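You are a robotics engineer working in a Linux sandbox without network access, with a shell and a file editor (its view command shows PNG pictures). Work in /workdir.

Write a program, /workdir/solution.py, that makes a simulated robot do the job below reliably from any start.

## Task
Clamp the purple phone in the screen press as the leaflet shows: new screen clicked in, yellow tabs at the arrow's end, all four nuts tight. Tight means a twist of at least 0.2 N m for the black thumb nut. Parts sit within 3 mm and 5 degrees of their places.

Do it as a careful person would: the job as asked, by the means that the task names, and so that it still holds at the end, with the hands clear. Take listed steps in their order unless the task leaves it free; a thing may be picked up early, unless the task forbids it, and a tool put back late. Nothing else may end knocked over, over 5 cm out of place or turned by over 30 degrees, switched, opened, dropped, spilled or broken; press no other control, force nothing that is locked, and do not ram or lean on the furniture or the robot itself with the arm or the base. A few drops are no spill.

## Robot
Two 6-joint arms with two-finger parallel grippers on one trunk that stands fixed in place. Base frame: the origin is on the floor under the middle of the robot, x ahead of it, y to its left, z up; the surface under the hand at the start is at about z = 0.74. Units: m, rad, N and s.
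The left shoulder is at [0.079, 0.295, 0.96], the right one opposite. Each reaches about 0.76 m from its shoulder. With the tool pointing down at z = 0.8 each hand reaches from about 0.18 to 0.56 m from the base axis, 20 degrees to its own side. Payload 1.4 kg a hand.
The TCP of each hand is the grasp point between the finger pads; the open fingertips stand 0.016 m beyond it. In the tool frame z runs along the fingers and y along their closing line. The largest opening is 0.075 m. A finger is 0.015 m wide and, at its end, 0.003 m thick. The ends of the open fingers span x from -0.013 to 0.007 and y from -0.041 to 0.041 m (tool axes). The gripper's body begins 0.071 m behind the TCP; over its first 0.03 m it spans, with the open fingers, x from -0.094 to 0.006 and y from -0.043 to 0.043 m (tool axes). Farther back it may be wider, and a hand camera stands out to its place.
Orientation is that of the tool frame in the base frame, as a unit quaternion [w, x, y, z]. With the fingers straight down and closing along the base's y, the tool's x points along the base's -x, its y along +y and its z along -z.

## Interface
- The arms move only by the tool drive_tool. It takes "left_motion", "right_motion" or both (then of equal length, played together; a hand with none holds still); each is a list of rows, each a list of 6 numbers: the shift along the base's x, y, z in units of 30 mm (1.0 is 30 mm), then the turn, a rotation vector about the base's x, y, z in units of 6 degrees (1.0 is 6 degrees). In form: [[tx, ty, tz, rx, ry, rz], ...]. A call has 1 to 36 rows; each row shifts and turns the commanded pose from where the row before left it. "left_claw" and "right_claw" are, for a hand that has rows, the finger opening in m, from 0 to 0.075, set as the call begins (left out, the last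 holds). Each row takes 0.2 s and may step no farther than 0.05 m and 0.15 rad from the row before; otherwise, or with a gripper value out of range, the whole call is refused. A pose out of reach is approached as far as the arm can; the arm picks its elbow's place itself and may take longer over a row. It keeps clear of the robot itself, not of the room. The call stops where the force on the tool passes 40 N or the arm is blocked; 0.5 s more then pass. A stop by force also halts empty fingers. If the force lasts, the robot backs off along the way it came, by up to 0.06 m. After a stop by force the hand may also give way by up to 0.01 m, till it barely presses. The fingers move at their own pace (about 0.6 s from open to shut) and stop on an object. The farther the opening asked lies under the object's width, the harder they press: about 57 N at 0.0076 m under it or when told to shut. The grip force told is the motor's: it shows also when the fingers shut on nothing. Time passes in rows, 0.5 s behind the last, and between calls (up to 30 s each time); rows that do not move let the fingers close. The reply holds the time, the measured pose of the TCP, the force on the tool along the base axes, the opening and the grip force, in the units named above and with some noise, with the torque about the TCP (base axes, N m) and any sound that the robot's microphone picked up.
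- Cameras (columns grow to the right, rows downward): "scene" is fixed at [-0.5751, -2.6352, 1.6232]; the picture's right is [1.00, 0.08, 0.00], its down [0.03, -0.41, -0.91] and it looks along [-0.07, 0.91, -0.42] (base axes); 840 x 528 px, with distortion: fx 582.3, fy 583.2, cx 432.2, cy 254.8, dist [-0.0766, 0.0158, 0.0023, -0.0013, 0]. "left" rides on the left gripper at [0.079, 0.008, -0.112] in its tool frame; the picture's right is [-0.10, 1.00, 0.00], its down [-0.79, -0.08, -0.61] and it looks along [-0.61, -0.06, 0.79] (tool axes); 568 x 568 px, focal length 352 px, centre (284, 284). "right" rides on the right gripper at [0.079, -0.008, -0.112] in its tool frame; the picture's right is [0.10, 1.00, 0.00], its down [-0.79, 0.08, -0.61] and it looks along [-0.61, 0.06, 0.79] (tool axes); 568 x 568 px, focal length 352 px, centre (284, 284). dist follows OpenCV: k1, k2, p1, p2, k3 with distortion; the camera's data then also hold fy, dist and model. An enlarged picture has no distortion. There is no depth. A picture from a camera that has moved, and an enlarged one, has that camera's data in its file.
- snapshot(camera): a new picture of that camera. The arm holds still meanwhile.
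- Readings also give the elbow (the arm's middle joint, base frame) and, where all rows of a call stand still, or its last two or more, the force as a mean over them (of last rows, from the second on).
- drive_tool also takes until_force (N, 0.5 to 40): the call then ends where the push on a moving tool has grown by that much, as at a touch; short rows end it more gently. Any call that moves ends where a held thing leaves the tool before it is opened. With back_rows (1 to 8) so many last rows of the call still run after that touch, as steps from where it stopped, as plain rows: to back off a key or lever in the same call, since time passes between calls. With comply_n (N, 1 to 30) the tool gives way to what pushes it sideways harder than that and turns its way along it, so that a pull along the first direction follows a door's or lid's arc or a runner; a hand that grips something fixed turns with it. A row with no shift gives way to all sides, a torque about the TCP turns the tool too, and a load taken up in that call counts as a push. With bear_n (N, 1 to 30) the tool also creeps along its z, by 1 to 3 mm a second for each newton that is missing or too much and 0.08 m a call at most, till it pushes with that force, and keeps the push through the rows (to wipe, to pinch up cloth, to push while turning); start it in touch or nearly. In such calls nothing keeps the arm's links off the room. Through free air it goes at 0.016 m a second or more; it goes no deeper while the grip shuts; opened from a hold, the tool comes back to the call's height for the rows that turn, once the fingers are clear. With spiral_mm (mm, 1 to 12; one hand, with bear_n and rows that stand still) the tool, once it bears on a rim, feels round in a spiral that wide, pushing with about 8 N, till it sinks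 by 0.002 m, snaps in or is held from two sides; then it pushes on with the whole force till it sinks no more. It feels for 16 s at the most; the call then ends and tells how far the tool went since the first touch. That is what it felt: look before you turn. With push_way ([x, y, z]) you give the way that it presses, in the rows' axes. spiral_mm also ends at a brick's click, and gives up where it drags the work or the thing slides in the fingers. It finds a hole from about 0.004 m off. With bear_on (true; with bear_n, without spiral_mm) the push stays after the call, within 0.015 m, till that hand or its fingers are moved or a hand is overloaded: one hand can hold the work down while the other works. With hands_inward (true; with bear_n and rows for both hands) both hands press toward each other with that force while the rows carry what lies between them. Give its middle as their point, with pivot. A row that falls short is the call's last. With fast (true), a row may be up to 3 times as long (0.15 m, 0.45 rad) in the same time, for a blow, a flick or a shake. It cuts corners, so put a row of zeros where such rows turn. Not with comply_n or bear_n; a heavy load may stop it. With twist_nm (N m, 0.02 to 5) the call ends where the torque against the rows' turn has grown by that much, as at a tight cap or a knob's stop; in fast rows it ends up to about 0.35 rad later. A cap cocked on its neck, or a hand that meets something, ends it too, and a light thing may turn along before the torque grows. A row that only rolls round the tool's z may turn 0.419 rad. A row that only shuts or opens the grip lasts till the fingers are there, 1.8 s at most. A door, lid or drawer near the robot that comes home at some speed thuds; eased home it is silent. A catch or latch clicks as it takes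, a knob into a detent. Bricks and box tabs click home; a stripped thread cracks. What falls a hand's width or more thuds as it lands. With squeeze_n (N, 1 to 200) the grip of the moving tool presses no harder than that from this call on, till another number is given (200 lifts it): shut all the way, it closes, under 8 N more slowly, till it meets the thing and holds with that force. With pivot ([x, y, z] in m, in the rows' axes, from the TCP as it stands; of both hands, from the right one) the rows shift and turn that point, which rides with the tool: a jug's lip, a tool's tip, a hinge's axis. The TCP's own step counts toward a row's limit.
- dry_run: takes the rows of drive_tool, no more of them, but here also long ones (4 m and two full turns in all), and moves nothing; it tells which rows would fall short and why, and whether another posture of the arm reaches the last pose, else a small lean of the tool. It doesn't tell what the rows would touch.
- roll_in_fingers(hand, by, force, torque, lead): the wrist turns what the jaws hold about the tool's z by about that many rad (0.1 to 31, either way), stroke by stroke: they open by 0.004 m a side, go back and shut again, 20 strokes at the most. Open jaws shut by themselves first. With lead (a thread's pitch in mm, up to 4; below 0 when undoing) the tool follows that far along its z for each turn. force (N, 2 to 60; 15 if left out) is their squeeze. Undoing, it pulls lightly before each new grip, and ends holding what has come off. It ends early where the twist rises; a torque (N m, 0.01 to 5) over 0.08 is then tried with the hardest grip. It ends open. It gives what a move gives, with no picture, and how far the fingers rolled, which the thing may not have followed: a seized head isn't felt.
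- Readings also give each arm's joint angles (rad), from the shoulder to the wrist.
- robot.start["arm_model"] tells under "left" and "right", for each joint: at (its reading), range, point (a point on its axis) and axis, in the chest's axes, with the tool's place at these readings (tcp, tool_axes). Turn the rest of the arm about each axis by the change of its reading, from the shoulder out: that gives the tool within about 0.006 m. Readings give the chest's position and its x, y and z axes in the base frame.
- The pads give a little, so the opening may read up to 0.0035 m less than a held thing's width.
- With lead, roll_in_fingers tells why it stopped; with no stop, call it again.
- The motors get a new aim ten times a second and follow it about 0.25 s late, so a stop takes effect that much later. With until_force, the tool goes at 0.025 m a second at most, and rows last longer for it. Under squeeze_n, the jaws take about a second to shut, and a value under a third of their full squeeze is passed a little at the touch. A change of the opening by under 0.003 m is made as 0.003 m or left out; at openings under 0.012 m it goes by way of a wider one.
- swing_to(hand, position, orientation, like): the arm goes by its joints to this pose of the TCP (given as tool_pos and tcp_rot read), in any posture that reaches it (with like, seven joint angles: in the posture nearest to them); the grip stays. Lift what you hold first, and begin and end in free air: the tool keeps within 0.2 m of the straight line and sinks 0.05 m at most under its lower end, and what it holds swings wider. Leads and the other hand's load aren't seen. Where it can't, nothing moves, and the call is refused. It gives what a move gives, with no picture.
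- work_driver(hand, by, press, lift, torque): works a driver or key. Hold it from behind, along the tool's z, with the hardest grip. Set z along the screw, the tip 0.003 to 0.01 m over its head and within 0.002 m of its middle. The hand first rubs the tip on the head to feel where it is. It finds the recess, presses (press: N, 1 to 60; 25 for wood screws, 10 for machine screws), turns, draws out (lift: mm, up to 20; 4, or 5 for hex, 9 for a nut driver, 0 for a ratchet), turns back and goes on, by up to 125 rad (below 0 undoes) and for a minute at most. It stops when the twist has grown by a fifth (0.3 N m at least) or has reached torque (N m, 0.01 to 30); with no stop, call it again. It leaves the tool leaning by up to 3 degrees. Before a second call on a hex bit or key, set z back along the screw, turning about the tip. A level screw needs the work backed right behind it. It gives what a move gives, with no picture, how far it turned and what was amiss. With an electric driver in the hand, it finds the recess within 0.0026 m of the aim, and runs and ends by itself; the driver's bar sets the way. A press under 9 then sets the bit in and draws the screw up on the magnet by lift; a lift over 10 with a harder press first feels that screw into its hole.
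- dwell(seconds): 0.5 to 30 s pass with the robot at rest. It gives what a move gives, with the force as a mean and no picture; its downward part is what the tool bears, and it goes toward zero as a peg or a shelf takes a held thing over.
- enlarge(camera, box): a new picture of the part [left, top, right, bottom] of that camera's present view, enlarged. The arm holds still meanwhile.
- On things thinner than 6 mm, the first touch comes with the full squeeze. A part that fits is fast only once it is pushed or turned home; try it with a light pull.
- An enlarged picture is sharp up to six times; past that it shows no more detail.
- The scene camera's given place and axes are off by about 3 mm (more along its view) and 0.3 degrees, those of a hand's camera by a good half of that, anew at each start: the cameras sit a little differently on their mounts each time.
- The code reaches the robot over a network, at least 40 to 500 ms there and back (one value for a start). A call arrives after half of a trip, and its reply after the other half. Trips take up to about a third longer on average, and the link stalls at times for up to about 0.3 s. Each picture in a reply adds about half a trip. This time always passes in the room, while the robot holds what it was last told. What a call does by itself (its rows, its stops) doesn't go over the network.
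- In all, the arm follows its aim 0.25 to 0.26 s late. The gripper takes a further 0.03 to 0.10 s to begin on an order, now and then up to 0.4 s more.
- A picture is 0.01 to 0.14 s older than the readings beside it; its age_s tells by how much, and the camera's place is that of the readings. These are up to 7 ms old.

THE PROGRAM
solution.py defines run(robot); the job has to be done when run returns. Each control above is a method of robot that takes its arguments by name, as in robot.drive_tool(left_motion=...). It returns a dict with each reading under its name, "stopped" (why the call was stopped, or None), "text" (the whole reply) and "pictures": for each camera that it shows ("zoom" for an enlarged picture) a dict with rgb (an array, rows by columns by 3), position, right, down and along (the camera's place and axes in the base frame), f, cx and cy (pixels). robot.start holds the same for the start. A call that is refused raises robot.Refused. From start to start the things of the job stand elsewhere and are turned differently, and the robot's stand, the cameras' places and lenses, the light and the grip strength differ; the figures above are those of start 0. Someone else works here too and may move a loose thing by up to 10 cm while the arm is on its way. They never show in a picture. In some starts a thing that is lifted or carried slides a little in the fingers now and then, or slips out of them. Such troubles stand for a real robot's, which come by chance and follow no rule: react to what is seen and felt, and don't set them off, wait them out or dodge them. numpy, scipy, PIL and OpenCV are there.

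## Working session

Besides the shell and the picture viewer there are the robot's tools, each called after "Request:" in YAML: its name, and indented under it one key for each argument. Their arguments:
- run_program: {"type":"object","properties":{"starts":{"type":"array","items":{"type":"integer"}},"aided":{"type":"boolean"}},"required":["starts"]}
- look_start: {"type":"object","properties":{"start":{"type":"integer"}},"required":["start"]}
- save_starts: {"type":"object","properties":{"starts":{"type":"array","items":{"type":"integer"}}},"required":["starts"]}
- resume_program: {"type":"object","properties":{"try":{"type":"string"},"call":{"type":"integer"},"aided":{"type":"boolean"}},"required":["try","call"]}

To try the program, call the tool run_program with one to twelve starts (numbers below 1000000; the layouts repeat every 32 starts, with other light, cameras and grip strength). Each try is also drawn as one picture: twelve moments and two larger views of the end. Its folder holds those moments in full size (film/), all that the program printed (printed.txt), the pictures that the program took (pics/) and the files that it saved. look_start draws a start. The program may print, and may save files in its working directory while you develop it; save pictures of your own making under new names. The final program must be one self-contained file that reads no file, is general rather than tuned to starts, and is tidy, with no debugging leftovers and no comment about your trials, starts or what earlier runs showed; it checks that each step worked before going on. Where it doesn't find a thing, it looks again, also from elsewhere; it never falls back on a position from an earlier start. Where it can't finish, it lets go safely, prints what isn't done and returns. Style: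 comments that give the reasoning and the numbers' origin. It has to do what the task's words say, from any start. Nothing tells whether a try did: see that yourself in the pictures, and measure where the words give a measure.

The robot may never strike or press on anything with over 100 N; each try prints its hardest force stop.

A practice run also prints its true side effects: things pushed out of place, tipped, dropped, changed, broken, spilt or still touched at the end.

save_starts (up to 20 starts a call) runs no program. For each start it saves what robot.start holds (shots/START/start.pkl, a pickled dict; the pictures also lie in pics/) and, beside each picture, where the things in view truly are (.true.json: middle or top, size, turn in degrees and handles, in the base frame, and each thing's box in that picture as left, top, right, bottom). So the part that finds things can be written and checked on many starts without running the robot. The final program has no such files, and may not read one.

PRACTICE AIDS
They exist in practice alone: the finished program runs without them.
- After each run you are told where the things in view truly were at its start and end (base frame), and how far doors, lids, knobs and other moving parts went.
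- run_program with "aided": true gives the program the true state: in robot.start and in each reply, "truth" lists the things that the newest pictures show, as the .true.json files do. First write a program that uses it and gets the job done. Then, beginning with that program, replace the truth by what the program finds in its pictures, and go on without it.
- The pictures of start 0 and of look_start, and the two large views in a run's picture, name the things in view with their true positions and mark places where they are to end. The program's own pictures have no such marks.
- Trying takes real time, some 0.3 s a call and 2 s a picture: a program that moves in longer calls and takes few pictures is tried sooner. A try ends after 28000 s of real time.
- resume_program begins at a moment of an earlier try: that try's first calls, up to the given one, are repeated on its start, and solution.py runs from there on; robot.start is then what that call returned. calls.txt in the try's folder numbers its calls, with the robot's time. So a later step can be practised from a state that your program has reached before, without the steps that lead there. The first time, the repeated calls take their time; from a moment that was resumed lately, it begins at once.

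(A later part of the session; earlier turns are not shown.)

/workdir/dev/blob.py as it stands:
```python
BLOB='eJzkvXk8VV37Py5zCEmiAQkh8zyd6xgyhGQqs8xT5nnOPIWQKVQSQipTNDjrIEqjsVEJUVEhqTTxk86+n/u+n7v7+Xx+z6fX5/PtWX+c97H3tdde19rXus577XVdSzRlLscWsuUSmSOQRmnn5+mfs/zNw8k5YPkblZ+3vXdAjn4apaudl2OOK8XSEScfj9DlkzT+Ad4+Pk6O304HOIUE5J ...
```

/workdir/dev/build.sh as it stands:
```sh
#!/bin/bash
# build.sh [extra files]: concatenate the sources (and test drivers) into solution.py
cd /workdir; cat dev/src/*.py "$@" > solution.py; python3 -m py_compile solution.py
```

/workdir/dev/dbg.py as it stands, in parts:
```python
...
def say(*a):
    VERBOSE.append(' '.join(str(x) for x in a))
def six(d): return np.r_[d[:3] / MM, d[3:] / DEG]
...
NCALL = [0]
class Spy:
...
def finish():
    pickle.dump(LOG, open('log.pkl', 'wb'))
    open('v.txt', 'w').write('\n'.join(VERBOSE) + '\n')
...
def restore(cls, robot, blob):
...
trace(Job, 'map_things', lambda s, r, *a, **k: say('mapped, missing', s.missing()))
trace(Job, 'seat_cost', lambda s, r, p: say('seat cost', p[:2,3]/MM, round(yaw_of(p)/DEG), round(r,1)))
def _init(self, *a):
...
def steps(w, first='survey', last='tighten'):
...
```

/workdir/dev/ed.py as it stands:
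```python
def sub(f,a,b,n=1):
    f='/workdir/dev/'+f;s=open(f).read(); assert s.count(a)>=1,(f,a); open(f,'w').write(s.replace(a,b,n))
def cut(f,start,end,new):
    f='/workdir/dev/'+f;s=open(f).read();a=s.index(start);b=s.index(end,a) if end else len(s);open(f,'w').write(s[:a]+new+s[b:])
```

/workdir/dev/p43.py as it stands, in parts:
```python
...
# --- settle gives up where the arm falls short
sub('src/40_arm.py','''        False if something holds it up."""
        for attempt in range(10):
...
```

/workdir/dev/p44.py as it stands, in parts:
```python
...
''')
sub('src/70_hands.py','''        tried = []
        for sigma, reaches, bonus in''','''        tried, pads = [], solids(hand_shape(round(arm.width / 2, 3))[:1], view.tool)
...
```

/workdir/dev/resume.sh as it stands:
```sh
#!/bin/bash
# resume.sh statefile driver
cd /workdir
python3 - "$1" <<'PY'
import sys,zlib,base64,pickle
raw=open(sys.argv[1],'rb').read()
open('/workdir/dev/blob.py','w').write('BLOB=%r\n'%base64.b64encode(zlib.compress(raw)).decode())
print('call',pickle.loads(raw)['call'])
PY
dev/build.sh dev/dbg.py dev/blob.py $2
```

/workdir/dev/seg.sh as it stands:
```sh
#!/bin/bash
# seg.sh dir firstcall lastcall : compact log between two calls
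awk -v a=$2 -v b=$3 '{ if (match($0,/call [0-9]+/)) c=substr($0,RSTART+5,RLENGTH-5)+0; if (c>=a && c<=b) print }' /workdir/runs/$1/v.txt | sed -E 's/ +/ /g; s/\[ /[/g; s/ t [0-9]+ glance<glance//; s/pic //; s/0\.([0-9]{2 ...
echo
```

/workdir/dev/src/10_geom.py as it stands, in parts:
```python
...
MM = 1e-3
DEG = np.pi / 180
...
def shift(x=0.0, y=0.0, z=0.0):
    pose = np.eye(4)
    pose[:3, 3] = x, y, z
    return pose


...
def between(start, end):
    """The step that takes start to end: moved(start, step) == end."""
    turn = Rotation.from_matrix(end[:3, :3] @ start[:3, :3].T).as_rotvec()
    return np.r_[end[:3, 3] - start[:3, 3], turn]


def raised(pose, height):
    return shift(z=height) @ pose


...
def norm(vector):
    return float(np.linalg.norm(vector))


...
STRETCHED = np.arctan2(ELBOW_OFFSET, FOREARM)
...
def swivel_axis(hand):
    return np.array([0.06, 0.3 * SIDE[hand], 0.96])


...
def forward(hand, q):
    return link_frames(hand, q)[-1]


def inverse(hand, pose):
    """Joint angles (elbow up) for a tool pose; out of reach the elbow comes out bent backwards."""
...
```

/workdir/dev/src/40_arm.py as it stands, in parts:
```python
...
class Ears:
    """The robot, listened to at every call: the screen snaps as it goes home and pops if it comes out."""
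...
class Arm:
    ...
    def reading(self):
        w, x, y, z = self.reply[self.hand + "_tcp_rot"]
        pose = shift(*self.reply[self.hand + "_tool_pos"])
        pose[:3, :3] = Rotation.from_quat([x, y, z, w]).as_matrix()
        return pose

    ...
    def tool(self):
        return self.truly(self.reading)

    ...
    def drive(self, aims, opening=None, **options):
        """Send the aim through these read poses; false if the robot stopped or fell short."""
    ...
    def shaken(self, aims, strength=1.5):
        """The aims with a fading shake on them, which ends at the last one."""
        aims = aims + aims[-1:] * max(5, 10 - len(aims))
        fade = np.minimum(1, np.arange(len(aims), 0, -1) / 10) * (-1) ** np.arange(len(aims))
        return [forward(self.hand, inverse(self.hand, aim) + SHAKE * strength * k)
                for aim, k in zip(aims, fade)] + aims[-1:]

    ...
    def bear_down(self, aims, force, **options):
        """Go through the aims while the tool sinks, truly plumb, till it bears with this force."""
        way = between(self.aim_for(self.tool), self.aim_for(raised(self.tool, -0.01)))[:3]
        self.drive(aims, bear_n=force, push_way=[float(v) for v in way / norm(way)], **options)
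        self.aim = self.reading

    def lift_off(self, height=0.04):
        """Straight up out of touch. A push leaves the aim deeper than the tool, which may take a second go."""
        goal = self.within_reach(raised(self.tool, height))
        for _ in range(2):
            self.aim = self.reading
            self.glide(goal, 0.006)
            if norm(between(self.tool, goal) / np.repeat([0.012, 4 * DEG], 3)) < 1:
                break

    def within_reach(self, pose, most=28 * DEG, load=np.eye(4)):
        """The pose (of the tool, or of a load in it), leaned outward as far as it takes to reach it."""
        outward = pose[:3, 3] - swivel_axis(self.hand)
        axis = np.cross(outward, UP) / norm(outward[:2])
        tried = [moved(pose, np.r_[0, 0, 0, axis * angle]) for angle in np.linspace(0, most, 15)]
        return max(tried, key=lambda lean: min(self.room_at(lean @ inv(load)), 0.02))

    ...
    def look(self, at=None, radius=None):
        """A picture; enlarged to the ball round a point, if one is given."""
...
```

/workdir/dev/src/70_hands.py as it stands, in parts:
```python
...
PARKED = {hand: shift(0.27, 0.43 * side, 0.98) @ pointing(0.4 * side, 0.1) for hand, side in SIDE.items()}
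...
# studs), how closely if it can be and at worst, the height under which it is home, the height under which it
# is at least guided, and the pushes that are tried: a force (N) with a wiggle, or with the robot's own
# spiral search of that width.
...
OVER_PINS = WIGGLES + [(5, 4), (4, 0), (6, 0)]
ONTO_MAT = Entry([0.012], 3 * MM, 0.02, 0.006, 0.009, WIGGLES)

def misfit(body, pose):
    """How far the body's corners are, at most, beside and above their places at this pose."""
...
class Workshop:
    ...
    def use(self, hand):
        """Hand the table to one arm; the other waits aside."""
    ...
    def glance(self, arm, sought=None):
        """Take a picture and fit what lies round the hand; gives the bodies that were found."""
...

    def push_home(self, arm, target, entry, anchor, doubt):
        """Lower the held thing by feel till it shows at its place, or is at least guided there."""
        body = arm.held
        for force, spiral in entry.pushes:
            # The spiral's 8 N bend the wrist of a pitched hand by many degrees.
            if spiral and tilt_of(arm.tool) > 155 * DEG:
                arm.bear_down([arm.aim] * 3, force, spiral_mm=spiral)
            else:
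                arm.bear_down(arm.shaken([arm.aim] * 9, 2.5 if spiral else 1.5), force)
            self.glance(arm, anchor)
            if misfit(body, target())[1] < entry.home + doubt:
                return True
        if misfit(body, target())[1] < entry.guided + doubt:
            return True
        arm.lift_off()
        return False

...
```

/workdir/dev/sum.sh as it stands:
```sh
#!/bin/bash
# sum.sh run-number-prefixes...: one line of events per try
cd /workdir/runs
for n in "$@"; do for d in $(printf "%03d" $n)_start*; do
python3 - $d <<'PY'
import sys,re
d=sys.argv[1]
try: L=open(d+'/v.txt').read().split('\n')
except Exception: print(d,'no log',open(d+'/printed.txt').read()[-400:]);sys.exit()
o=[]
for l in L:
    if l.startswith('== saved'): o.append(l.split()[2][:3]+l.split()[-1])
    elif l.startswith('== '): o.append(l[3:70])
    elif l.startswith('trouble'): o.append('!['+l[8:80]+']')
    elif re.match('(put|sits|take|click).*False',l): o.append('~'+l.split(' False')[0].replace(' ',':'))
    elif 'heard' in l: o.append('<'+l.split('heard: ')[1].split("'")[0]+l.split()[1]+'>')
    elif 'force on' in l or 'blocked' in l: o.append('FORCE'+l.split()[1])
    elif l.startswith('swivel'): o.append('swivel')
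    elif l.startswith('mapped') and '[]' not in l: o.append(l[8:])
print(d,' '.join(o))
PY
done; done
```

```bash
cd /workdir/dev; cat > p50.py <<'EOF'
from ed import *
f='src/70_hands.py'
cut(f,'# is at least guided, and the pushes','ONTO_MAT','''# is at least guided, and the pushes that are tried: a force (N), and the radius of circles made meanwhile.
Entry = namedtuple("Entry", "heights within worst home guided pushes")
WIGGLES = [(3, 0), (4, 0)]
OVER_PINS = [(3, 0), (3, 0), (4, 4 * MM), (4, 0), (5, 6 * MM), (6, 0)]
''')
cut(f,'    def push_home(','        if misfit(body, target())[1] < entry.guided','''    def push_home(self, arm, target, entry, anchor, doubt):
        """Lower the held thing by feel till it shows at its place, or is at least guided there. Joint friction
        can set it down 3 mm aside; it is then shaken across, aiming twice as far, since the soft arm trails."""
        body, aside = arm.held, np.zeros(3)
        for force, radius in entry.pushes:
            path = [aside * min(1, a) + radius * np.sin(a / 4) * np.array([np.cos(a), np.sin(a), 0])
                    for a in np.linspace(0, 4 * np.pi, 20 if radius else 9)]
            arm.bear_down(arm.shaken([shift(*step) @ arm.aim for step in path]), force)
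            self.glance(arm, anchor)
            if misfit(body, target())[1] < entry.home + doubt:
                return True
            aside = np.clip(2 * (target() - body.pose)[:3, 3], -0.006, 0.006) * [1, 1, 0]
''')
f='src/40_arm.py'
sub(f,'''        goal = self.within_reach(raised(self.tool, height))
        for _ in range(2):
''','''        self.right_elbow()
        goal = self.within_reach(raised(self.tool, height))
        for _ in range(2):
''')
sub(f,'''    def within_reach(self''','''    def right_elbow(self):
        """A push can force the elbow through its stretch, and only a swing by the joints brings it back."""
        if self.reply[self.hand + "_joint angles"][3] < STRETCHED:
            q = inverse(self.hand, self.reading)
            q = inverse(self.hand, raised(forward(self.hand, q + np.array([0, -0.15, 0.3, -0.15, 0, 0])), 0.04))
            pose = forward(self.hand, q)
            self.reply = self.robot.swing_to(hand=self.hand, position=pose[:3, 3].tolist(), like=np.insert(q, 2, 0).tolist(),
                                             orientation=np.roll(Rotation.from_matrix(pose[:3, :3]).as_quat(), 1).tolist())
            self.aim = pose

    def within_reach(self''')
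EOF
python3 p50.py
cat > d13.py <<'EOF'
def run(robot):
    st = robot.start
    w = restore(Job, Ears(Spy(robot)), BLOB); NCALL[0] = 74
    arm = w.use('left'); arm.reply = st; arm.aim = arm.reading
    say(np.array(st['left_joint angles']) / DEG, arm.tool[:3, 3] / MM, inverse('left', arm.reading) / DEG)
    try:
        arm.lift_off()
        say(np.array(arm.reply['left_joint angles']) / DEG, arm.tool[:3, 3] / MM, six(between(arm.aim, arm.reading)))
        arm.look()
    except Exception:
        say(traceback.format_exc())
    steps(w, 'stop', 'stop')
EOF
./resume.sh runs/043_start2/base.state dev/d13.py; sed -n 70,78p ../runs/043_start2/calls.txt
```

```text
call 37
70 142.9 s drive_tool
71 142.9 s snapshot
72 158.1 s drive_tool
73 158.2 s snapshot
74 160.0 s drive_tool
75 162.5 s drive_tool
76 162.6 s snapshot
77 163.9 s drive_tool
78 164.0 s snapshot
```

Request:
resume_program:
  try: "043_start2"
  call: 74

```text
start 2: the program ran to its end; ended at 379 s after 108 calls; force stops 1, the hardest at 106 N; side effects: none; picture: runs/050_start2/film.png
truly, at the start (base frame, m): screen press base middle [0.49, 0.186, 0.775], turned 114.0 degrees; purple phone middle [0.386, 0.473, 0.756], turned -89.0 degrees; yellow cushion pad middle [0.566, 0.475, 0.756], turned -89.0 degrees; pressure plate middle [0.538, -0.13, 0.757], turned -104.0 degrees; blue end stop middle [0.331, 0.291, 0.753], turned 73.0 degrees; red clamp bar middle [0.465, -0.111, 0.757], turned -104.0 degrees; blue end stop middle [0.342, 0.103, 0.753], turned 52.0 degrees; red clamp bar middle [0.412, -0.098, 0.757], turned -104.0 degrees; new black screen middle [0.476, 0.474, 0.753], turned -89.0 degrees; black thumb nut middle [0.32, -0.017, 0.751], turned -86.0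 degrees; black thumb nut middle [0.349, -0.069, 0.753], turned 171.0 degrees; black thumb nut middle [0.347, -0.11, 0.753], turned -104.0 degrees; black thumb nut middle [0.256, -0.152, 0.748], turned 59.0 degrees; clamp rest middle [0.451, -0.107, 0.746], turned -104.0 degrees; phone rest middle [0.476, 0.474, 0.746], turned -89.0 degrees
truly, at the end (base frame, m): screen press base middle [0.49, 0.186, 0.775], turned 114.0 degrees; purple phone middle [0.386, 0.473, 0.756], turned -89.0 degrees; yellow cushion pad middle [0.566, 0.475, 0.756], turned -89.0 degrees; pressure plate middle [0.538, -0.13, 0.757], turned -104.0 degrees; blue end stop middle [0.462, 0.249, 0.769], turned 114.0 degrees; red clamp bar middle [0.465, -0.111, 0.757], turned -104.0 degrees; blue end stop middle [0.519, 0.124, 0.769], turned -66.0 degrees; red clamp bar middle [0.412, -0.098, 0.757], turned -104.0 degrees; new black screen middle [0.476, 0.474, 0.753], turned -89.0 degrees; black thumb nut middle [0.256, -0.152, 0.748], turned 59.0 degrees; phone rest middle [0.476, 0.474, 0.746], turned -89.0 degrees; yellow rear shell middle [0.458, -0.74, 0.771], turned -90.0 degrees; knurled thumb screw middle [0.458, -0.795, 0.783], turned -90.0 degrees; rugged cellphone middle [0.458, -0.74, 0.766], turned -90.0 degrees; scrap tray middle [0.388, -0.98, 0.751], turned -90.0 degrees
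```

```bash
cd /workdir/dev; ./sum.sh 50; head -5 ../runs/050_start2/v.txt | cut -c1-300; ./seg.sh 050_start2 75 300 330 | tail -n +2
```

```text
050_start2 FORCE79 ![79 the left arm was stopped: stopped in row 20 (left hand): the arm was ] ![84 lost sight of the stop] ![95 lost sight of the stop] ![145 lost sight of the stop] sto178 DONE 178 104
  call 75 drive_tool stopped  ['right hand out of reach, approached as far as the arm can: row 18 (row 18: joint 4 at its end (1 is at the shoulder); short by 0.016 m and 0.07 rad)']
[ 26.5  87.4   0.    7.1  83.2  94.3 -39.5] [522.3 128.3 773.3] [ 26.5  80.7  20.9  76.2  94.4 -39.6]
[ 26.5  77.6   0.    9.2  88.8  94.5 -39.1] [518.5 130.4 850.2] [ 2.6 -1.2 -3.5  1.   3.   0.4]
  [pic 0 call 78 t 167 run<<module>]
   misfit stop [240.7 -15.9] [-175.8  -24.8  -15.9   -0.    -0.   117.7]
[0 call 78 t 167 run<<module>]; misfit stop [240.7 -15.9] [-175.8 -24.8 -15.9 -0. -0. 117.7]; plan stop left 1.5 yaw 180 pitch -0 lean 0 tip [-4.8 0. 11. ] to [503.9 134.6 756.1]; call 79 drive_tool  in row 20 (left hand): the arm was blocked; the commanded pose is now the measured []; trouble 79 the left arm was stopped: stoppe
[1 call 84]; tool [-0.6 0.1 -0.8 0.2 0.2 -0.2] base:.98; trouble 84 lost sight of the stop; grip left 0.075 -> 0.0751 0.0 F [-1.3 0.5 0.4]
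[2 call 88 t 184 pictures_round<find_again]
[3 call 90 t 186 pictures_round<find_again]
[4 call 92 t 187 pictures_round<find_again]; searched; found stop [(array([548. , 84.6, 752.1]), 0), (array([312.9, 298.1, 740.1]), 0)]; misfit stop [125.3 -4. ] [44. -50.1 -4. -0. 0.1 -170. ]; plan stop left 2.0 yaw -90 pitch -0 lean 0 tip [-4.8 0. 11. ] to [504. 134.7 756.2]
[5 call 95]; tool [-2.8 -1.3 -2.6 0.2 0.4 -0.1] base:.80 plate:1.00; trouble 95 lost sight of the stop; grip left 0.0448 -> 0.0449 0.0 F [5.9 -2.4 0.2]
[6 call 99 t 206 pictures_round<find_again]
[7 call 101 t 208 pictures_round<find_again]
[8 call 103 t 210 pictures_round<find_again]; searched; found stop [(array([558.7, 77.4, 744.7]), 0), (array([314.4, 296.7, 740.1]), 0)]; misfit stop [135.6 -11.6] [53.1 -54.6 -11.7 -0.2 -0. -170.4]; plan stop left 2.3 yaw -90 pitch -0 lean 0 tip [-4.8 0. 11. ] to [505.7 132. 756.3]
[9 call 106]; tool [-0.7 1.9 -1.5 0.2 0.2 0.1] base:.87 plate:1.00 stop:.72; settle left [-0.4 -2.5 0.6 -0.1 -0.3 -0.1] F [6.2 -3.7 -0.4]
[10 call 108]; tool [-0.8 1.9 -0.7 0.2 0.2 0. ] base:.90 plate:1.00 stop:.53; settle left [-0.9 0.3 -2. 0. -0. -0.1] F [6.5 -2.9 -1.3]; grip left 0.0 -> 0.0212 26.0 F [-2.7 3.4 0.1]
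[11 call 116]; tool [-0.8 1.5 -0. 0.2 0.2 0.1] base:.90 plate:1.00 held .85 [-2.5 0.1 3.9 -0. -0.2 0.1]; take stop True
[12 call 120]; tool [-0.5 -0.9 0.3 0. -0. -0.1] base:.94 held .88 [-0. -0. 0. -0. -0. -0.]; settle left [0.4 -0.3 0.3 -0.1 0. 0. ] F [-2.6 0.2 -1.9]
[13 call 128]; tool [0.4 0.1 0.5 0.1 -0.1 0.1] base:.92 held .90 [0. -0. 0. -0. -0. -0.]; misfit stop [0.9 0.9] [0.8 -0.2 0.8 -0. -0.1 0.2]; settle left [-0.3 0.4 1. 0. 0. 0. ] F [-7.7 1.9 -1. ]
[14 call 137]; tool [0.5 -0. 0.2 0. -0.1 0. ] base:.92 held .89 [-0. -0. 0. -0. -0. -0.]; misfit stop [0.6 1.4] [0.4 0.4 1.3 0.1 -0.1 0.1]; bear 3 {} z 784.2 F [8.6 -1.9 4.3] t 299
[15 call 139]; tool [0.5 0.3 1.2 0. -0.1 0. ] base:.92 held .88 [0. -0. 0. -0. 0. -0.]; misfit stop [0.6 -0.4] [0.6 0.1 -0.6 -0. -0.2 -0. ]; put True; grip left 0.0284 -> 0.0281 0.0 F [-8.2 1.8 1. ]
[16 call 142]; tool [-0.1 0.1 -0.5 0. 0. 0. ] base:.92 stop:.92; misfit stop [0.6 -0.4] [0.6 -0. -0.4 0.1 -0.1 -0.1]; sits stop True .92; misfit stop [161.2 -16.2] [-134.2 43.5 -16.3 0. -0.2 -40.9]; plan stop left 0.0 yaw 90 pitch -0 lean 0 tip [-4.8 0. 11. ] to [449.9 252.7 756.4]
[17 call 145]; tool [0. -1. 1. -0.2 -0.1 -0.1] phone:.99 screen:.75 base:.76; trouble 145 lost sight of the stop; grip left 0.0451 -> 0.0452 0.1 F [-0.9 -0.1 1.6]
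[18 call 149 t 314 pictures_round<find_again]
[19 call 151 t 316 pictures_round<find_again]
[20 call 153 t 318 pictures_round<find_again]; searched; found stop [(array([407.8, 335.8, 740. ]), 0)]; misfit stop [117.6 -16.1] [-41.7 81.5 -16.3 0. -0.2 -40.7]; plan stop left 0.0 yaw 90 pitch -0 lean 0 tip [-4.8 0. 11. ] to [449.5 254.3 756.2]
[21 call 156]; tool [1. -1.3 0.4 -0.2 -0.1 -0.1] phone:.98 screen:1.00 pad:1.00 base:.78 stop:.87 stop:1.00; settle left [-0. 1.1 -1.2 -0. -0.1 -0.1] F [0.4 -0.2 0.3]
[22 call 158]; tool [0.3 -0.5 0.1 0. -0.1 -0.1] phone:1.00 screen:1.00 pad:1.00 base:.58 stop:.84 stop:1.00; settle left [-0.2 0.4 -0.8 -0.1 -0. -0.1] F [-3.6 0.2 1.2]; grip left 0.0 -> 0.0212 26.4 F [-3.5 0. -0.4]
[23 call 164]; tool [0.5 -0.4 -0.4 -0.1 -0. 0. ] phone:1.00 screen:1.00 pad:1.00 base:.55 stop:.79 held .95 [-0.6 -0.2 0.2 0. 0.1 0. ]; take stop True
[24 call 168]; tool [0.8 1. 0.7 0.2 -0.1 0.1] screen:1.00 pad:1.00 base:.92 held .99 [0. 0. 0. 0. -0. 0.]; settle left [-0.6 -0. -0.5 0.1 -0. -0.2] F [2.8 -0.5 -1.2]
[25 call 173]; tool [0.3 0.4 -0.2 0.1 -0. 0. ] screen:1.00 base:.92 held 1.00 [0. -0. 0. 0. 0. -0.]; misfit stop [0.5 -0.6] [-0.3 0.3 -0.6 0.2 -0. -0.1]; bear 3 {} z 780.4 F [4.8 0.5 2.9] t 367
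[26 call 175]; tool [0.2 -0. 1.1 0. -0.1 -0. ] screen:1.00 base:.87 held .96 [0. -0. 0. 0. -0. -0.]; misfit stop [0.6 -0.7] [0.5 0.1 -0.8 0. -0.1 -0. ]; put True; grip left 0.0284 -> 0.0281 0.1 F [1. 0.2 0.3]
[27 call 178]; tool [0.1 0.6 -0.8 0.1 0. 0.1] screen:1.00 pad:1.00 base:.90 stop:.98; misfit stop [0.4 -0.3] [0.1 0.4 -0.4 0. 0. 0.1]; sits stop True .98; == saved stop at call 178; == DONE 178 104; grip left 0.0381 -> 0.038 0.1 F [-0.4 0.7 -2.4]; 
```

```bash
cd /workdir/dev; sed -n 73,82p ../runs/050_start2/calls.txt; cat > d13.py <<'EOF'
def run(robot):
    st = robot.start
    w = restore(Job, Ears(Spy(robot)), BLOB); NCALL[0] = 74
    arm = w.arms['left']; arm.reply = st; arm.aim = arm.reading
    def show(): say(np.array(arm.reply['left_joint angles']) / DEG, arm.tool[:3, 3] / MM, inverse('left', arm.reading) / DEG, six(between(arm.aim, arm.reading)), arm.reply['text'][:300].replace('\n', ' '))
    show()
    try:
        arm.right_elbow(); show()
        arm.lift_off(); show()
    except Exception:
        say(traceback.format_exc())
    finish()
EOF
./resume.sh runs/043_start2/base.state dev/d13.py
```

```text
73 158.2 s snapshot
74 160.0 s drive_tool
75 164.3 s drive_tool
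76 165.3 s swing_to
77 167.3 s drive_tool
78 167.4 s snapshot
79 172.7 s drive_tool
80 173.9 s drive_tool
81 175.7 s drive_tool
82 177.0 s drive_tool
call 37
```

Request:
resume_program:
  try: "043_start2"
  call: 74

```text
start 2: the program ran to its end; ended at 164 s after 3 calls; force stops 0; side effects: none; picture: runs/051_start2/film.png
truly, at the start (base frame, m): screen press base middle [0.49, 0.186, 0.775], turned 114.0 degrees; purple phone middle [0.386, 0.473, 0.756], turned -89.0 degrees; yellow cushion pad middle [0.566, 0.475, 0.756], turned -89.0 degrees; pressure plate middle [0.538, -0.13, 0.757], turned -104.0 degrees; blue end stop middle [0.331, 0.291, 0.753], turned 73.0 degrees; red clamp bar middle [0.465, -0.111, 0.757], turned -104.0 degrees; blue end stop middle [0.342, 0.103, 0.753], turned 52.0 degrees; red clamp bar middle [0.412, -0.098, 0.757], turned -104.0 degrees; new black screen middle [0.476, 0.474, 0.753], turned -89.0 degrees; black thumb nut middle [0.32, -0.017, 0.751], turned -86.0 degrees; black thumb nut middle [0.349, -0.069, 0.753], turned 171.0 degrees; black thumb nut middle [0.347, -0.11, 0.753], turned -104.0 degrees; black thumb nut middle [0.256, -0.152, 0.748], turned 59.0 degrees; clamp rest middle [0.451, -0.107, 0.746], turned -104.0 degrees; phone rest middle [0.476, 0.474, 0.746], turned -89.0 degrees
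truly, at the end (base frame, m): screen press base middle [0.49, 0.186, 0.775], turned 114.0 degrees; purple phone middle [0.386, 0.473, 0.756], turned -89.0 degrees; yellow cushion pad middle [0.566, 0.475, 0.756], turned -89.0 degrees; pressure plate middle [0.538, -0.13, 0.757], turned -104.0 degrees; blue end stop middle [0.331, 0.291, 0.753], turned 73.0 degrees; red clamp bar middle [0.465, -0.111, 0.757], turned -104.0 degrees; blue end stop middle [0.569, 0.07, 0.753], turned 124.0 degrees; red clamp bar middle [0.412, -0.098, 0.757], turned -104.0 degrees; new black screen middle [0.476, 0.474, 0.753], turned -89.0 degrees; black thumb nut middle [0.32, -0.017, 0.751], turned -86.0 degrees; black thumb nut middle [0.347, -0.11, 0.753], turned -104.0 degrees; black thumb nut middle [0.256, -0.152, 0.748], turned 59.0 degrees; leaflet middle [0.776, 0.167, 0.873], turned -85.0 degrees; clamp rest middle [0.451, -0.107, 0.746], turned -104.0 degrees; screw stand middle [0.538, -0.54, 0.746], turned -90.0 degrees; phone rest middle [0.476, 0.474, 0.746], turned -89.0 degrees
```

```bash
cd /workdir/dev; cat ../runs/051_start2/v.txt | cut -c1-500
```

```text
[ 26.5  87.4   0.    7.1  83.2  94.3 -39.5] [522.3 128.3 773.3] [ 26.5  80.7  20.9  76.2  94.4 -39.6] [0. 0. 0. 0. 0. 0.] time_s: 160.0 left_tool_pos: [0.5327, 0.1097, 0.7734] left_tcp_rot: [0.015, 0.544, 0.838, 0.04] left_force: [-4.7, 2.4, -4.0] left_mean force: [0.96, -0.75, -2.9] left_ft_torque: [0.01, 0.01, 0.0] left_grip_width: 0.0751 left_finger_force: 0.1 left_joint angles: [0.463, 1.525, 0.0, 0.124, 1.452, 1.6
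[ 26.5  84.    0.    5.9  90.   94.3 -39.6] [510.  134.3 811. ] [ 26.5  76.6  21.1  82.3  94.4 -39.6] [-3.   1.5 -3.8  1.   2.  -0. ] time_s: 161.0 left_tool_pos: [0.5201, 0.116, 0.8103] left_tcp_rot: [-0.004, 0.545, 0.838, 0.038] left_force: [-5.0, 1.9, -3.2] left_ft_torque: [0.02, 0.05, -0.04] left_grip_width: 0.0751 left_finger_force: 0.0 left_joint angles: [0.463, 1.466, 0.0, 0.103, 1.571, 1.646, -0.691] left_elbow: [0.313, 0.
[ 26.6  56.6   0.   40.1  75.8  94.7 -39.6] [504.5 136.7 895. ] [ 26.6  56.7  39.9  75.9  94.7 -39.5] [ 1.5 -0.6  2.8 -0.3 -0.2 -0.1] time_s: 163.9 left_tool_pos: [0.515, 0.1183, 0.8963] left_tcp_rot: [0.06, 0.542, 0.837, 0.048] left_force: [-6.7, 3.3, -0.6] left_ft_torque: [-0.09, 0.0, -0.05] left_grip_width: 0.0751 left_finger_force: 0.0 left_joint angles: [0.464, 0.988, 0.0, 0.7, 1.323, 1.653, -0.691] left_elbow: [0.275, 0.1921
```

```bash
cd /workdir/dev; cat > p51.py <<'EOF'
from ed import *
f='src/40_arm.py'
cut(f,'''            q = inverse(self.hand, self.reading)
            q = inverse(self.hand, raised''','''            self.reply = self.robot.swing_to''','''            q = inverse(self.hand, self.reading) + [0, -0.6, 0.8, -0.2, 0, 0]   # 0.08 m up and as much nearer
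            pose = forward(self.hand, q)
''')
EOF
python3 p51.py; ./resume.sh runs/043_start2/base.state dev/d13.py
```

```text
call 37
```

Request:
resume_program:
  try: "043_start2"
  call: 74

```text
start 2: the program ran to its end; ended at 166 s after 4 calls; force stops 0; side effects: none; picture: runs/052_start2/film.png
truly, at the start (base frame, m): screen press base middle [0.49, 0.186, 0.775], turned 114.0 degrees; purple phone middle [0.386, 0.473, 0.756], turned -89.0 degrees; yellow cushion pad middle [0.566, 0.475, 0.756], turned -89.0 degrees; pressure plate middle [0.538, -0.13, 0.757], turned -104.0 degrees; blue end stop middle [0.331, 0.291, 0.753], turned 73.0 degrees; red clamp bar middle [0.465, -0.111, 0.757], turned -104.0 degrees; blue end stop middle [0.342, 0.103, 0.753], turned 52.0 degrees; red clamp bar middle [0.412, -0.098, 0.757], turned -104.0 degrees; new black screen middle [0.476, 0.474, 0.753], turned -89.0 degrees; black thumb nut middle [0.32, -0.017, 0.751], turned -86.0 degrees; black thumb nut middle [0.349, -0.069, 0.753], turned 171.0 degrees; black thumb nut middle [0.347, -0.11, 0.753], turned -104.0 degrees; black thumb nut middle [0.256, -0.152, 0.748], turned 59.0 degrees; clamp rest middle [0.451, -0.107, 0.746], turned -104.0 degrees; phone rest middle [0.476, 0.474, 0.746], turned -89.0 degrees
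truly, at the end (base frame, m): screen press base middle [0.49, 0.186, 0.775], turned 114.0 degrees; purple phone middle [0.386, 0.473, 0.756], turned -89.0 degrees; yellow cushion pad middle [0.566, 0.475, 0.756], turned -89.0 degrees; pressure plate middle [0.538, -0.13, 0.757], turned -104.0 degrees; blue end stop middle [0.331, 0.291, 0.753], turned 73.0 degrees; red clamp bar middle [0.465, -0.111, 0.757], turned -104.0 degrees; blue end stop middle [0.569, 0.07, 0.753], turned 124.0 degrees; red clamp bar middle [0.412, -0.098, 0.757], turned -104.0 degrees; new black screen middle [0.476, 0.474, 0.753], turned -89.0 degrees; black thumb nut middle [0.32, -0.017, 0.751], turned -86.0 degrees; black thumb nut middle [0.347, -0.11, 0.753], turned -104.0 degrees; black thumb nut middle [0.256, -0.152, 0.748], turned 59.0 degrees; leaflet middle [0.776, 0.167, 0.873], turned -85.0 degrees; clamp rest middle [0.451, -0.107, 0.746], turned -104.0 degrees; phone rest middle [0.476, 0.474, 0.746], turned -89.0 degrees; screw stand middle [0.538, -0.54, 0.746], turned -90.0 degrees
```

```bash
cd /workdir/dev; cat ../runs/052_start2/v.txt | cut -c1-160
```

```text
[ 26.5  87.4   0.    7.1  83.2  94.3 -39.5] [522.3 128.3 773.3] [ 26.5  80.7  20.9  76.2  94.4 -39.6] [0. 0. 0. 0. 0. 0.] time_s: 160.0 left_tool_pos: [0.5327, 
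[ 26.5  87.3   0.    0.7  90.1  94.3 -39.5] [515.2 131.3 802.1] [ 26.5  74.4  27.1  76.6  94.3 -39.5] [ 58.  -29.3 -60.8   0.1   0.4   0. ] time_s: 161.4 left_t
  call 77 drive_tool stopped stopped in row 7 (left hand): the arm was blocked; the commanded pose is now the measured  []
  call 78 drive_tool stopped  ['left hand out of reach, approached as far as the arm can: row 1 (row 1: joint 3, 4 at its end (1 is at the shoulder); short by 0
[ 26.5  83.4   0.    1.   89.1  95.4 -37.5] [526.9 127.6 833.6] [ 26.5  70.9  26.6  76.1  95.4 -37.5] [0. 0. 0. 0. 0. 0.] time_s: 165.6 left_tool_pos: [0.5372, 
```

```bash
cd /workdir/dev; cat > d13.py <<'EOF'
def run(robot):
    st = robot.start
    w = restore(Job, Ears(Spy(robot)), BLOB); NCALL[0] = 74
    arm = w.arms['left']; arm.reply = st; arm.aim = arm.reading
    def show(t=''): say(t, np.array(arm.reply['left_joint angles']) / DEG, arm.tool[:3, 3] / MM, six(between(arm.aim, arm.reading)))
    show()
    try:
        arm.drive([raised(arm.aim, 0.03)]); show('up')
        out = (arm.reading[:3, 3] - swivel_axis('left')) * [1, 1, 0]; out /= norm(out)
        p = arm.reading
        arm.drive([shift(*out * 0.02) @ p] * 3); show('out')
        arm.drive([shift(*out * -0.005 * k) @ raised(p, 0.002 * k) for k in range(1, 8)]); show('in')
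    except Exception:
        say(traceback.format_exc())
    finish()
EOF
./resume.sh runs/043_start2/base.state dev/d13.py
```

```text
call 37
```

Request:
resume_program:
  try: "043_start2"
  call: 74

```text
start 2: the program ran to its end; ended at 164 s after 3 calls; force stops 0; side effects: none; picture: runs/053_start2/film.png
truly, at the start (base frame, m): screen press base middle [0.49, 0.186, 0.775], turned 114.0 degrees; purple phone middle [0.386, 0.473, 0.756], turned -89.0 degrees; yellow cushion pad middle [0.566, 0.475, 0.756], turned -89.0 degrees; pressure plate middle [0.538, -0.13, 0.757], turned -104.0 degrees; blue end stop middle [0.331, 0.291, 0.753], turned 73.0 degrees; red clamp bar middle [0.465, -0.111, 0.757], turned -104.0 degrees; blue end stop middle [0.342, 0.103, 0.753], turned 52.0 degrees; red clamp bar middle [0.412, -0.098, 0.757], turned -104.0 degrees; new black screen middle [0.476, 0.474, 0.753], turned -89.0 degrees; black thumb nut middle [0.32, -0.017, 0.751], turned -86.0 degrees; black thumb nut middle [0.349, -0.069, 0.753], turned 171.0 degrees; black thumb nut middle [0.347, -0.11, 0.753], turned -104.0 degrees; black thumb nut middle [0.256, -0.152, 0.748], turned 59.0 degrees; clamp rest middle [0.451, -0.107, 0.746], turned -104.0 degrees; phone rest middle [0.476, 0.474, 0.746], turned -89.0 degrees
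truly, at the end (base frame, m): screen press base middle [0.49, 0.186, 0.775], turned 114.0 degrees; purple phone middle [0.386, 0.473, 0.756], turned -89.0 degrees; yellow cushion pad middle [0.566, 0.475, 0.756], turned -89.0 degrees; pressure plate middle [0.538, -0.13, 0.757], turned -104.0 degrees; blue end stop middle [0.331, 0.291, 0.753], turned 73.0 degrees; red clamp bar middle [0.465, -0.111, 0.757], turned -104.0 degrees; blue end stop middle [0.569, 0.07, 0.753], turned 124.0 degrees; red clamp bar middle [0.412, -0.098, 0.757], turned -104.0 degrees; new black screen middle [0.476, 0.474, 0.753], turned -89.0 degrees; black thumb nut middle [0.32, -0.017, 0.751], turned -86.0 degrees; black thumb nut middle [0.347, -0.11, 0.753], turned -104.0 degrees; black thumb nut middle [0.256, -0.152, 0.748], turned 59.0 degrees; leaflet middle [0.776, 0.167, 0.873], turned -85.0 degrees; clamp rest middle [0.451, -0.107, 0.746], turned -104.0 degrees; screw stand middle [0.538, -0.54, 0.746], turned -90.0 degrees; phone rest middle [0.476, 0.474, 0.746], turned -89.0 degrees
```

```bash
cd /workdir/dev; cat ../runs/053_start2/v.txt | cut -c1-260
```

```text
 [ 26.5  87.4   0.    7.1  83.2  94.3 -39.5] [522.3 128.3 773.3] [0. 0. 0. 0. 0. 0.]
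  call 75 drive_tool stopped  ["left hand out of reach, approached as far as the arm can: row 1 (row 1: the arm can't take that pose from this posture; short by 0.01 m and 0.0 rad)"]
up [ 26.5  84.8   0.    8.1  84.8  94.3 -39.5] [520.9 129.3 791.9] [0. 0. 0. 0. 0. 0.]
  call 76 drive_tool stopped stopped in row 2 (left hand): the arm was blocked; the commanded pose is now the measured  ["left hand out of reach, approached as far as the arm can: row 1 (row 1: the arm can't take that pose from this posture; short by 0.02 m an
out [ 26.5  85.1   0.    8.4  85.9  94.3 -39.5] [515.2 131.6 790.1] [0. 0. 0. 0. 0. 0.]
in [ 26.5  87.    0.    0.7  88.5  94.3 -39.4] [522.  128.4 803.3] [ 33.8 -14.1  -2.2  -0.7  -1.3   0.1]
```

```bash
cd /workdir/dev; cat > d13.py <<'EOF'
def run(robot):
    st = robot.start
    w = restore(Job, Ears(Spy(robot)), BLOB); NCALL[0] = 74
    arm = w.arms['left']; arm.reply = st; arm.aim = arm.reading
    def show(t=''): say(t, np.array(arm.reply['left_joint angles']) / DEG, arm.tool[:3, 3] / MM, six(between(arm.aim, arm.reading)), [l for l in arm.reply['text'].split('\n') if not re.match('left_|right_|chest|time', l)])
    show()
    try:
        arm.drive([raised(arm.aim, 0.03)]); show('up')
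        for k in range(3):
            q = inverse('left', arm.reading) + [0, -0.15, 0.1, 0.05, 0, 0]
            pose = forward('left', q)
            arm.reply = w.robot.swing_to(hand='left', position=pose[:3, 3].tolist(), like=np.insert(q, 2, 0).tolist(),
                                             orientation=np.roll(Rotation.from_matrix(pose[:3, :3]).as_quat(), 1).tolist())
            arm.aim = pose; show(q / DEG)
        pose = PARKED['left']; q = inverse('left', pose)
        arm.reply = w.robot.swing_to(hand='left', position=pose[:3, 3].tolist(), like=np.insert(q, 2, 0).tolist(),
                                             orientation=np.roll(Rotation.from_matrix(pose[:3, :3]).as_quat(), 1).tolist())
        arm.aim = pose; show(q / DEG)
    except Exception:
        say(traceback.format_exc())
    finish()
EOF
./resume.sh runs/043_start2/base.state dev/d13.py
```

```text
call 37
```

Request:
resume_program:
  try: "043_start2"
  call: 74

```text
start 2: the program ran to its end; ended at 165 s after 5 calls; force stops 0; side effects: none; picture: runs/054_start2/film.png
truly, at the start (base frame, m): screen press base middle [0.49, 0.186, 0.775], turned 114.0 degrees; purple phone middle [0.386, 0.473, 0.756], turned -89.0 degrees; yellow cushion pad middle [0.566, 0.475, 0.756], turned -89.0 degrees; pressure plate middle [0.538, -0.13, 0.757], turned -104.0 degrees; blue end stop middle [0.331, 0.291, 0.753], turned 73.0 degrees; red clamp bar middle [0.465, -0.111, 0.757], turned -104.0 degrees; blue end stop middle [0.342, 0.103, 0.753], turned 52.0 degrees; red clamp bar middle [0.412, -0.098, 0.757], turned -104.0 degrees; new black screen middle [0.476, 0.474, 0.753], turned -89.0 degrees; black thumb nut middle [0.32, -0.017, 0.751],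 turned -86.0 degrees; black thumb nut middle [0.349, -0.069, 0.753], turned 171.0 degrees; black thumb nut middle [0.347, -0.11, 0.753], turned -104.0 degrees; black thumb nut middle [0.256, -0.152, 0.748], turned 59.0 degrees; clamp rest middle [0.451, -0.107, 0.746], turned -104.0 degrees; phone rest middle [0.476, 0.474, 0.746], turned -89.0 degrees
truly, at the end (base frame, m): screen press base middle [0.49, 0.186, 0.775], turned 114.0 degrees; purple phone middle [0.386, 0.473, 0.756], turned -89.0 degrees; yellow cushion pad middle [0.566, 0.475, 0.756], turned -89.0 degrees; pressure plate middle [0.538, -0.13, 0.757], turned -104.0 degrees; blue end stop middle [0.331, 0.291, 0.753], turned 73.0 degrees; red clamp bar middle [0.465, -0.111, 0.757], turned -104.0 degrees; blue end stop middle [0.569, 0.07, 0.753], turned 124.0 degrees; red clamp bar middle [0.412, -0.098, 0.757], turned -104.0 degrees; new black screen middle [0.476, 0.474, 0.753], turned -89.0 degrees; black thumb nut middle [0.32, -0.017, 0.751], turned -86.0 degrees; black thumb nut middle [0.347, -0.11, 0.753], turned -104.0 degrees; black thumb nut middle [0.256, -0.152, 0.748], turned 59.0 degrees; phone rest middle [0.476, 0.474, 0.746], turned -89.0 degrees; screw stand middle [0.538, -0.54, 0.746], turned -90.0 degrees; yellow rear shell middle [0.458, -0.74, 0.771], turned -90.0 degrees; rugged cellphone middle [0.458, -0.74, 0.766], turned -90.0 degrees
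```

```bash
cd /workdir/dev; cat ../runs/054_start2/v.txt | cut -c1-360
```

```text
 [ 26.5  87.4   0.    7.1  83.2  94.3 -39.5] [522.3 128.3 773.3] [0. 0. 0. 0. 0. 0.] ["left joints allow a turn about the tool's z of: [1.396, 0.0]", 'stops so far: 1, the hardest at 106 N']
  call 75 drive_tool stopped  ["left hand out of reach, approached as far as the arm can: row 1 (row 1: the arm can't take that pose from this posture; short by 0.01 m and 0.0 rad)"]
up [ 26.5  84.8   0.    8.1  84.8  94.3 -39.5] [520.9 129.3 791.9] [0. 0. 0. 0. 0. 0.] ["left hand out of reach, approached as far as the arm can: row 1 (row 1: the arm can't take that pose from this posture; short by 0.01 m and 0.0 rad)", "left joints allow a turn about the tool's z of: [1.396, 0.0]", 'stops so far: 1, the hardest at 106 N']
[ 26.5  70.8  25.   81.9  94.4 -39.6] [ 26.5  76.7   0.   11.8  88.6  94.3 -39.6] [514.4 132.  848. ] [ 3.5 -2.3  5.3 -0.4 -0.7 -0. ] ['stops so far: 1, the hardest at 106 N']
[ 26.5  65.1  23.7  88.2  94.3 -39.6] [ 26.5  64.4   0.   24.7  86.7  94.3 -39.6] [502.7 137.6 897.9] [ 3.5 -1.6  0.8 -0.4 -1.1 -0. ] ['stops so far: 1, the hardest at 106 N']
[ 26.5  55.7  30.7  89.4  94.4 -39.6] [ 26.5  53.8   0.   33.9  86.7  94.3 -39.6] [483.7 146.8 945. ] [ 2.  -0.9  0.8 -0.6 -1.1  0. ] ['stops so far: 1, the hardest at 106 N']
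[-30.9  -1.2 105.1  70.5  89.2  -7.9] [-31.   -1.2   0.  104.8  70.7  89.6  -8.4] [249.6 428.1 981.4] [-0.7  1.7  1.3  0.3  0.2 -0.4] ['stops so far: 1, the hardest at 106 N']
```

```bash
cd /workdir/dev; cat > p52.py <<'EOF'
from ed import *
f='src/40_arm.py'
cut(f,'    def right_elbow(self):','    def within_reach(self','''    def right_elbow(self):
        """A push can force the elbow through its stretch. Swings by the joints, each 55 mm up, bring it back."""
        for _ in range(4):
            if self.reply[self.hand + "_joint angles"][3] > STRETCHED:
                return
            q = inverse(self.hand, self.reading) + [0, -0.15, 0.1, 0.05, 0, 0]
            self.aim = forward(self.hand, q)
            x, y, z, w = Rotation.from_matrix(self.aim[:3, :3]).as_quat().tolist()
            self.reply = self.robot.swing_to(hand=self.hand, position=self.aim[:3, 3].tolist(), orientation=[w, x, y, z],
                                             like=np.insert(q, 2, 0).tolist())

''')
EOF
python3 p52.py; ./seg.sh 043_start29 37 62 1500 | sed -E 's/seat cost[^;]*; //g' | cut -c1-700;  grep -c "seat cost" ../runs/043_start29/v.txt; grep "seat cost" ../runs/043_start29/v.txt | head -50 | awk '{printf "%s ", $0} END {print ""}' | sed -E 's/seat cost//g; s/ +/ /g'; cat t39.py; cat ../runs/042_start30/v.txt | head -50 | cut -c1-200
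```

```text
 [15 call 37 t 51 survey_pictures<survey]; mapped, missing []; searched; == saved survey at call 37; seat cost [522.6 174.7] 3 2.8
[16 call 42]; tool [0.4 1.3 0.9 -0.1 -0.1 0.2] stop:.92 base:.98 bar:1.00 bar:1.00 stop:.92; grip left 0.059 -> 0.0589 0.1 F [-1. 0. 0.7]; settle left [0.7 0.2 6.5 -0.1 -0.2 -0.4] F [4.2 -0.7 10.9]; grip left 0.0 -> 0.0455 50.2 F [5.1 -1.1 6.2]; call 61 drive_tool  in row 2 (left hand): the held thing left the tool; the commanded pose is now the []; trouble 61 the left arm was stopped: stopped in row 2 (left hand): the held thing left the tool; the commanded pose is now the measured one; grip left .01 -> 0.0099 0.0 F [-0.9 -0.4 0. ]; sea

132
 [562.5 178.3] -3 11.1 [568.5 200.4] -27 6.5 [566.1 195.1] -21 20 [564.4 189.6] -15 20 [563.1 184. ] -9 20 [562.5 178.3] -3 11.1 [562.5 172.5] 3 6.0 [563.1 166.8] 9 4.1 [564.3 161.2] 15 4.1 [553.5 201.2] -27 4.1 [551.2 195.9] -21 6.1 [548.2 184.8] -9 8.1 [547.5 179.1] -3 5.6 [547.5 173.3] 3 4.1 [548.1 167.6] 9 4.1 [549.3 162. ] 15 3.8 [551.1 156.5] 21 2.0 [538.2 185.4] -9 4.8 [537.6 179.6] -3 4.1 [537.6 173.9] 3 4.1 [538.1 168.2] 9 4.1 [539.3 162.5] 15 2.0 [541.1 157.1] 21 1.6 [528.2 185.9] -9 2.8 [527.6 180.2] -3 2.8 [527.6 174.4] 3 2.8 [528.2 168.7] 9 2.8 [529.3 163.1] 15 1.3 [531.1 157.6] 21 1.3 [524.4 191.8] -15 2.8 [523.2 186.2] -9 2.8 [522.6 180.5] -3 2.8 [522.6 174.7] 3 2.8 [562.5 178.6] -3 10.9 [568.5 200.6] -27 6.5 [566.1 195.4] -21 20 [564.4 189.9] -15 20 [563.2 184.3] -9 20 [562.5 178.6] -3 10.9 [562.5 172.8] 3 6.0 [563.1 167.1] 9 4.1 [564.3 161.4] 15 4.1 [553.5 201.4] -27 4.1 [551.2 196.2] -21 6.1 [548.2 185.1] -9 8.1 [547.6 179.4] -3 5.6 [547.6 173.6] 3 4.1 [548.2 167.9] 9 4.1 [549.4 162.2] 15 3.8 [551.1 156.8] 21 2.0 
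from truthworld import *
for s in map(int,sys.argv[1:]):
    w=truth_world(s,Job);t=time.time();b=w.base
    pins = rot_z(np.pi * (b.pose[0, 0] < 0)) @ shift(-PIN_X * MM, 0, (PLATE_TOP + 3) * MM)
    g=w.better_place(b.pose,b.pose@pins)
    print(s,w.seat_cost(b.pose),None if g is None else (between(b.pose,g)/[MM,MM,1,1,1,DEG],w.seat_cost(g)),round(time.time()-t))
    for back in (25,35,40):
        o=''
        for turn in range(-24,25,6):
            pivot = b.pose@pins @ shift((PIN_X + 55) * MM)
            pose = pivot @ shift(-back * MM) @ rot_z(turn * DEG) @ inv(pivot) @ b.pose
            o+=f' {turn}:{w.seat_cost(pose):.1f}/{gap(solids(b.pieces,pose),w.obstacles(b),.02)/MM:.0f}/{norm(between(b.pose,pose)[:2])/MM:.0f}'
        print(back,o)
  [pic 0 call 4 t 8 survey_pictures<survey]
  [pic 1 call 7 t 12 survey_pictures<survey]
  grip left 0.03 -> 0.0303 0.0 F [-5.4 -1.1 -1.4]
  [pic 2 call 9 t 14 calibrate_mount<survey_pictures]
  grip left 0.075 -> 0.0745 0.0 F [-2.5 -0.6 -1.2]
  [pic 3 call 11 t 17 calibrate_mount<survey_pictures]
  [pic 4 call 13 t 20 survey_pictures<survey]
  [pic 5 call 15 t 23 survey_pictures<survey]
  [pic 6 call 17 t 26 survey_pictures<survey]
  [pic 7 call 19 t 29 survey_pictures<survey]
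  [pic 8 call 23 t 39 survey_pictures<survey]
  [pic 9 call 25 t 42 survey_pictures<survey]
  [pic 10 call 27 t 45 survey_pictures<survey]
  [pic 11 call 29 t 48 survey_pictures<survey]
  [pic 12 call 31 t 52 survey_pictures<survey]
  [pic 13 call 33 t 55 survey_pictures<survey]
  grip right 0.03 -> 0.0296 0.0 F [-5.1 -2.3 -1.9]
  [pic 14 call 35 t 58 calibrate_mount<survey_pictures]
  grip right 0.075 -> 0.0751 0.1 F [-0.6  0.2 -0.2]
  [pic 15 call 37 t 60 calibrate_mount<survey_pictures]
mapped, missing []
searched
== saved survey at call 37
  [pic 16 call 41 t 90 glance<glance]
   tool [-0.3 -1.4 -0.1  0.1 -0.1 -0.1] base:0.73
  settle left [ 0.1 -0.2  0.3  0.  -0.   0.2] F [ 3.8 -0.5 -0.5]
  grip left 0 -> 0.0058 51.3 F [-0.1  0.  -0.6]
  grip left 0.03 -> 0.0296 0.1 F [ 0.7  0.5 -2.3]
```

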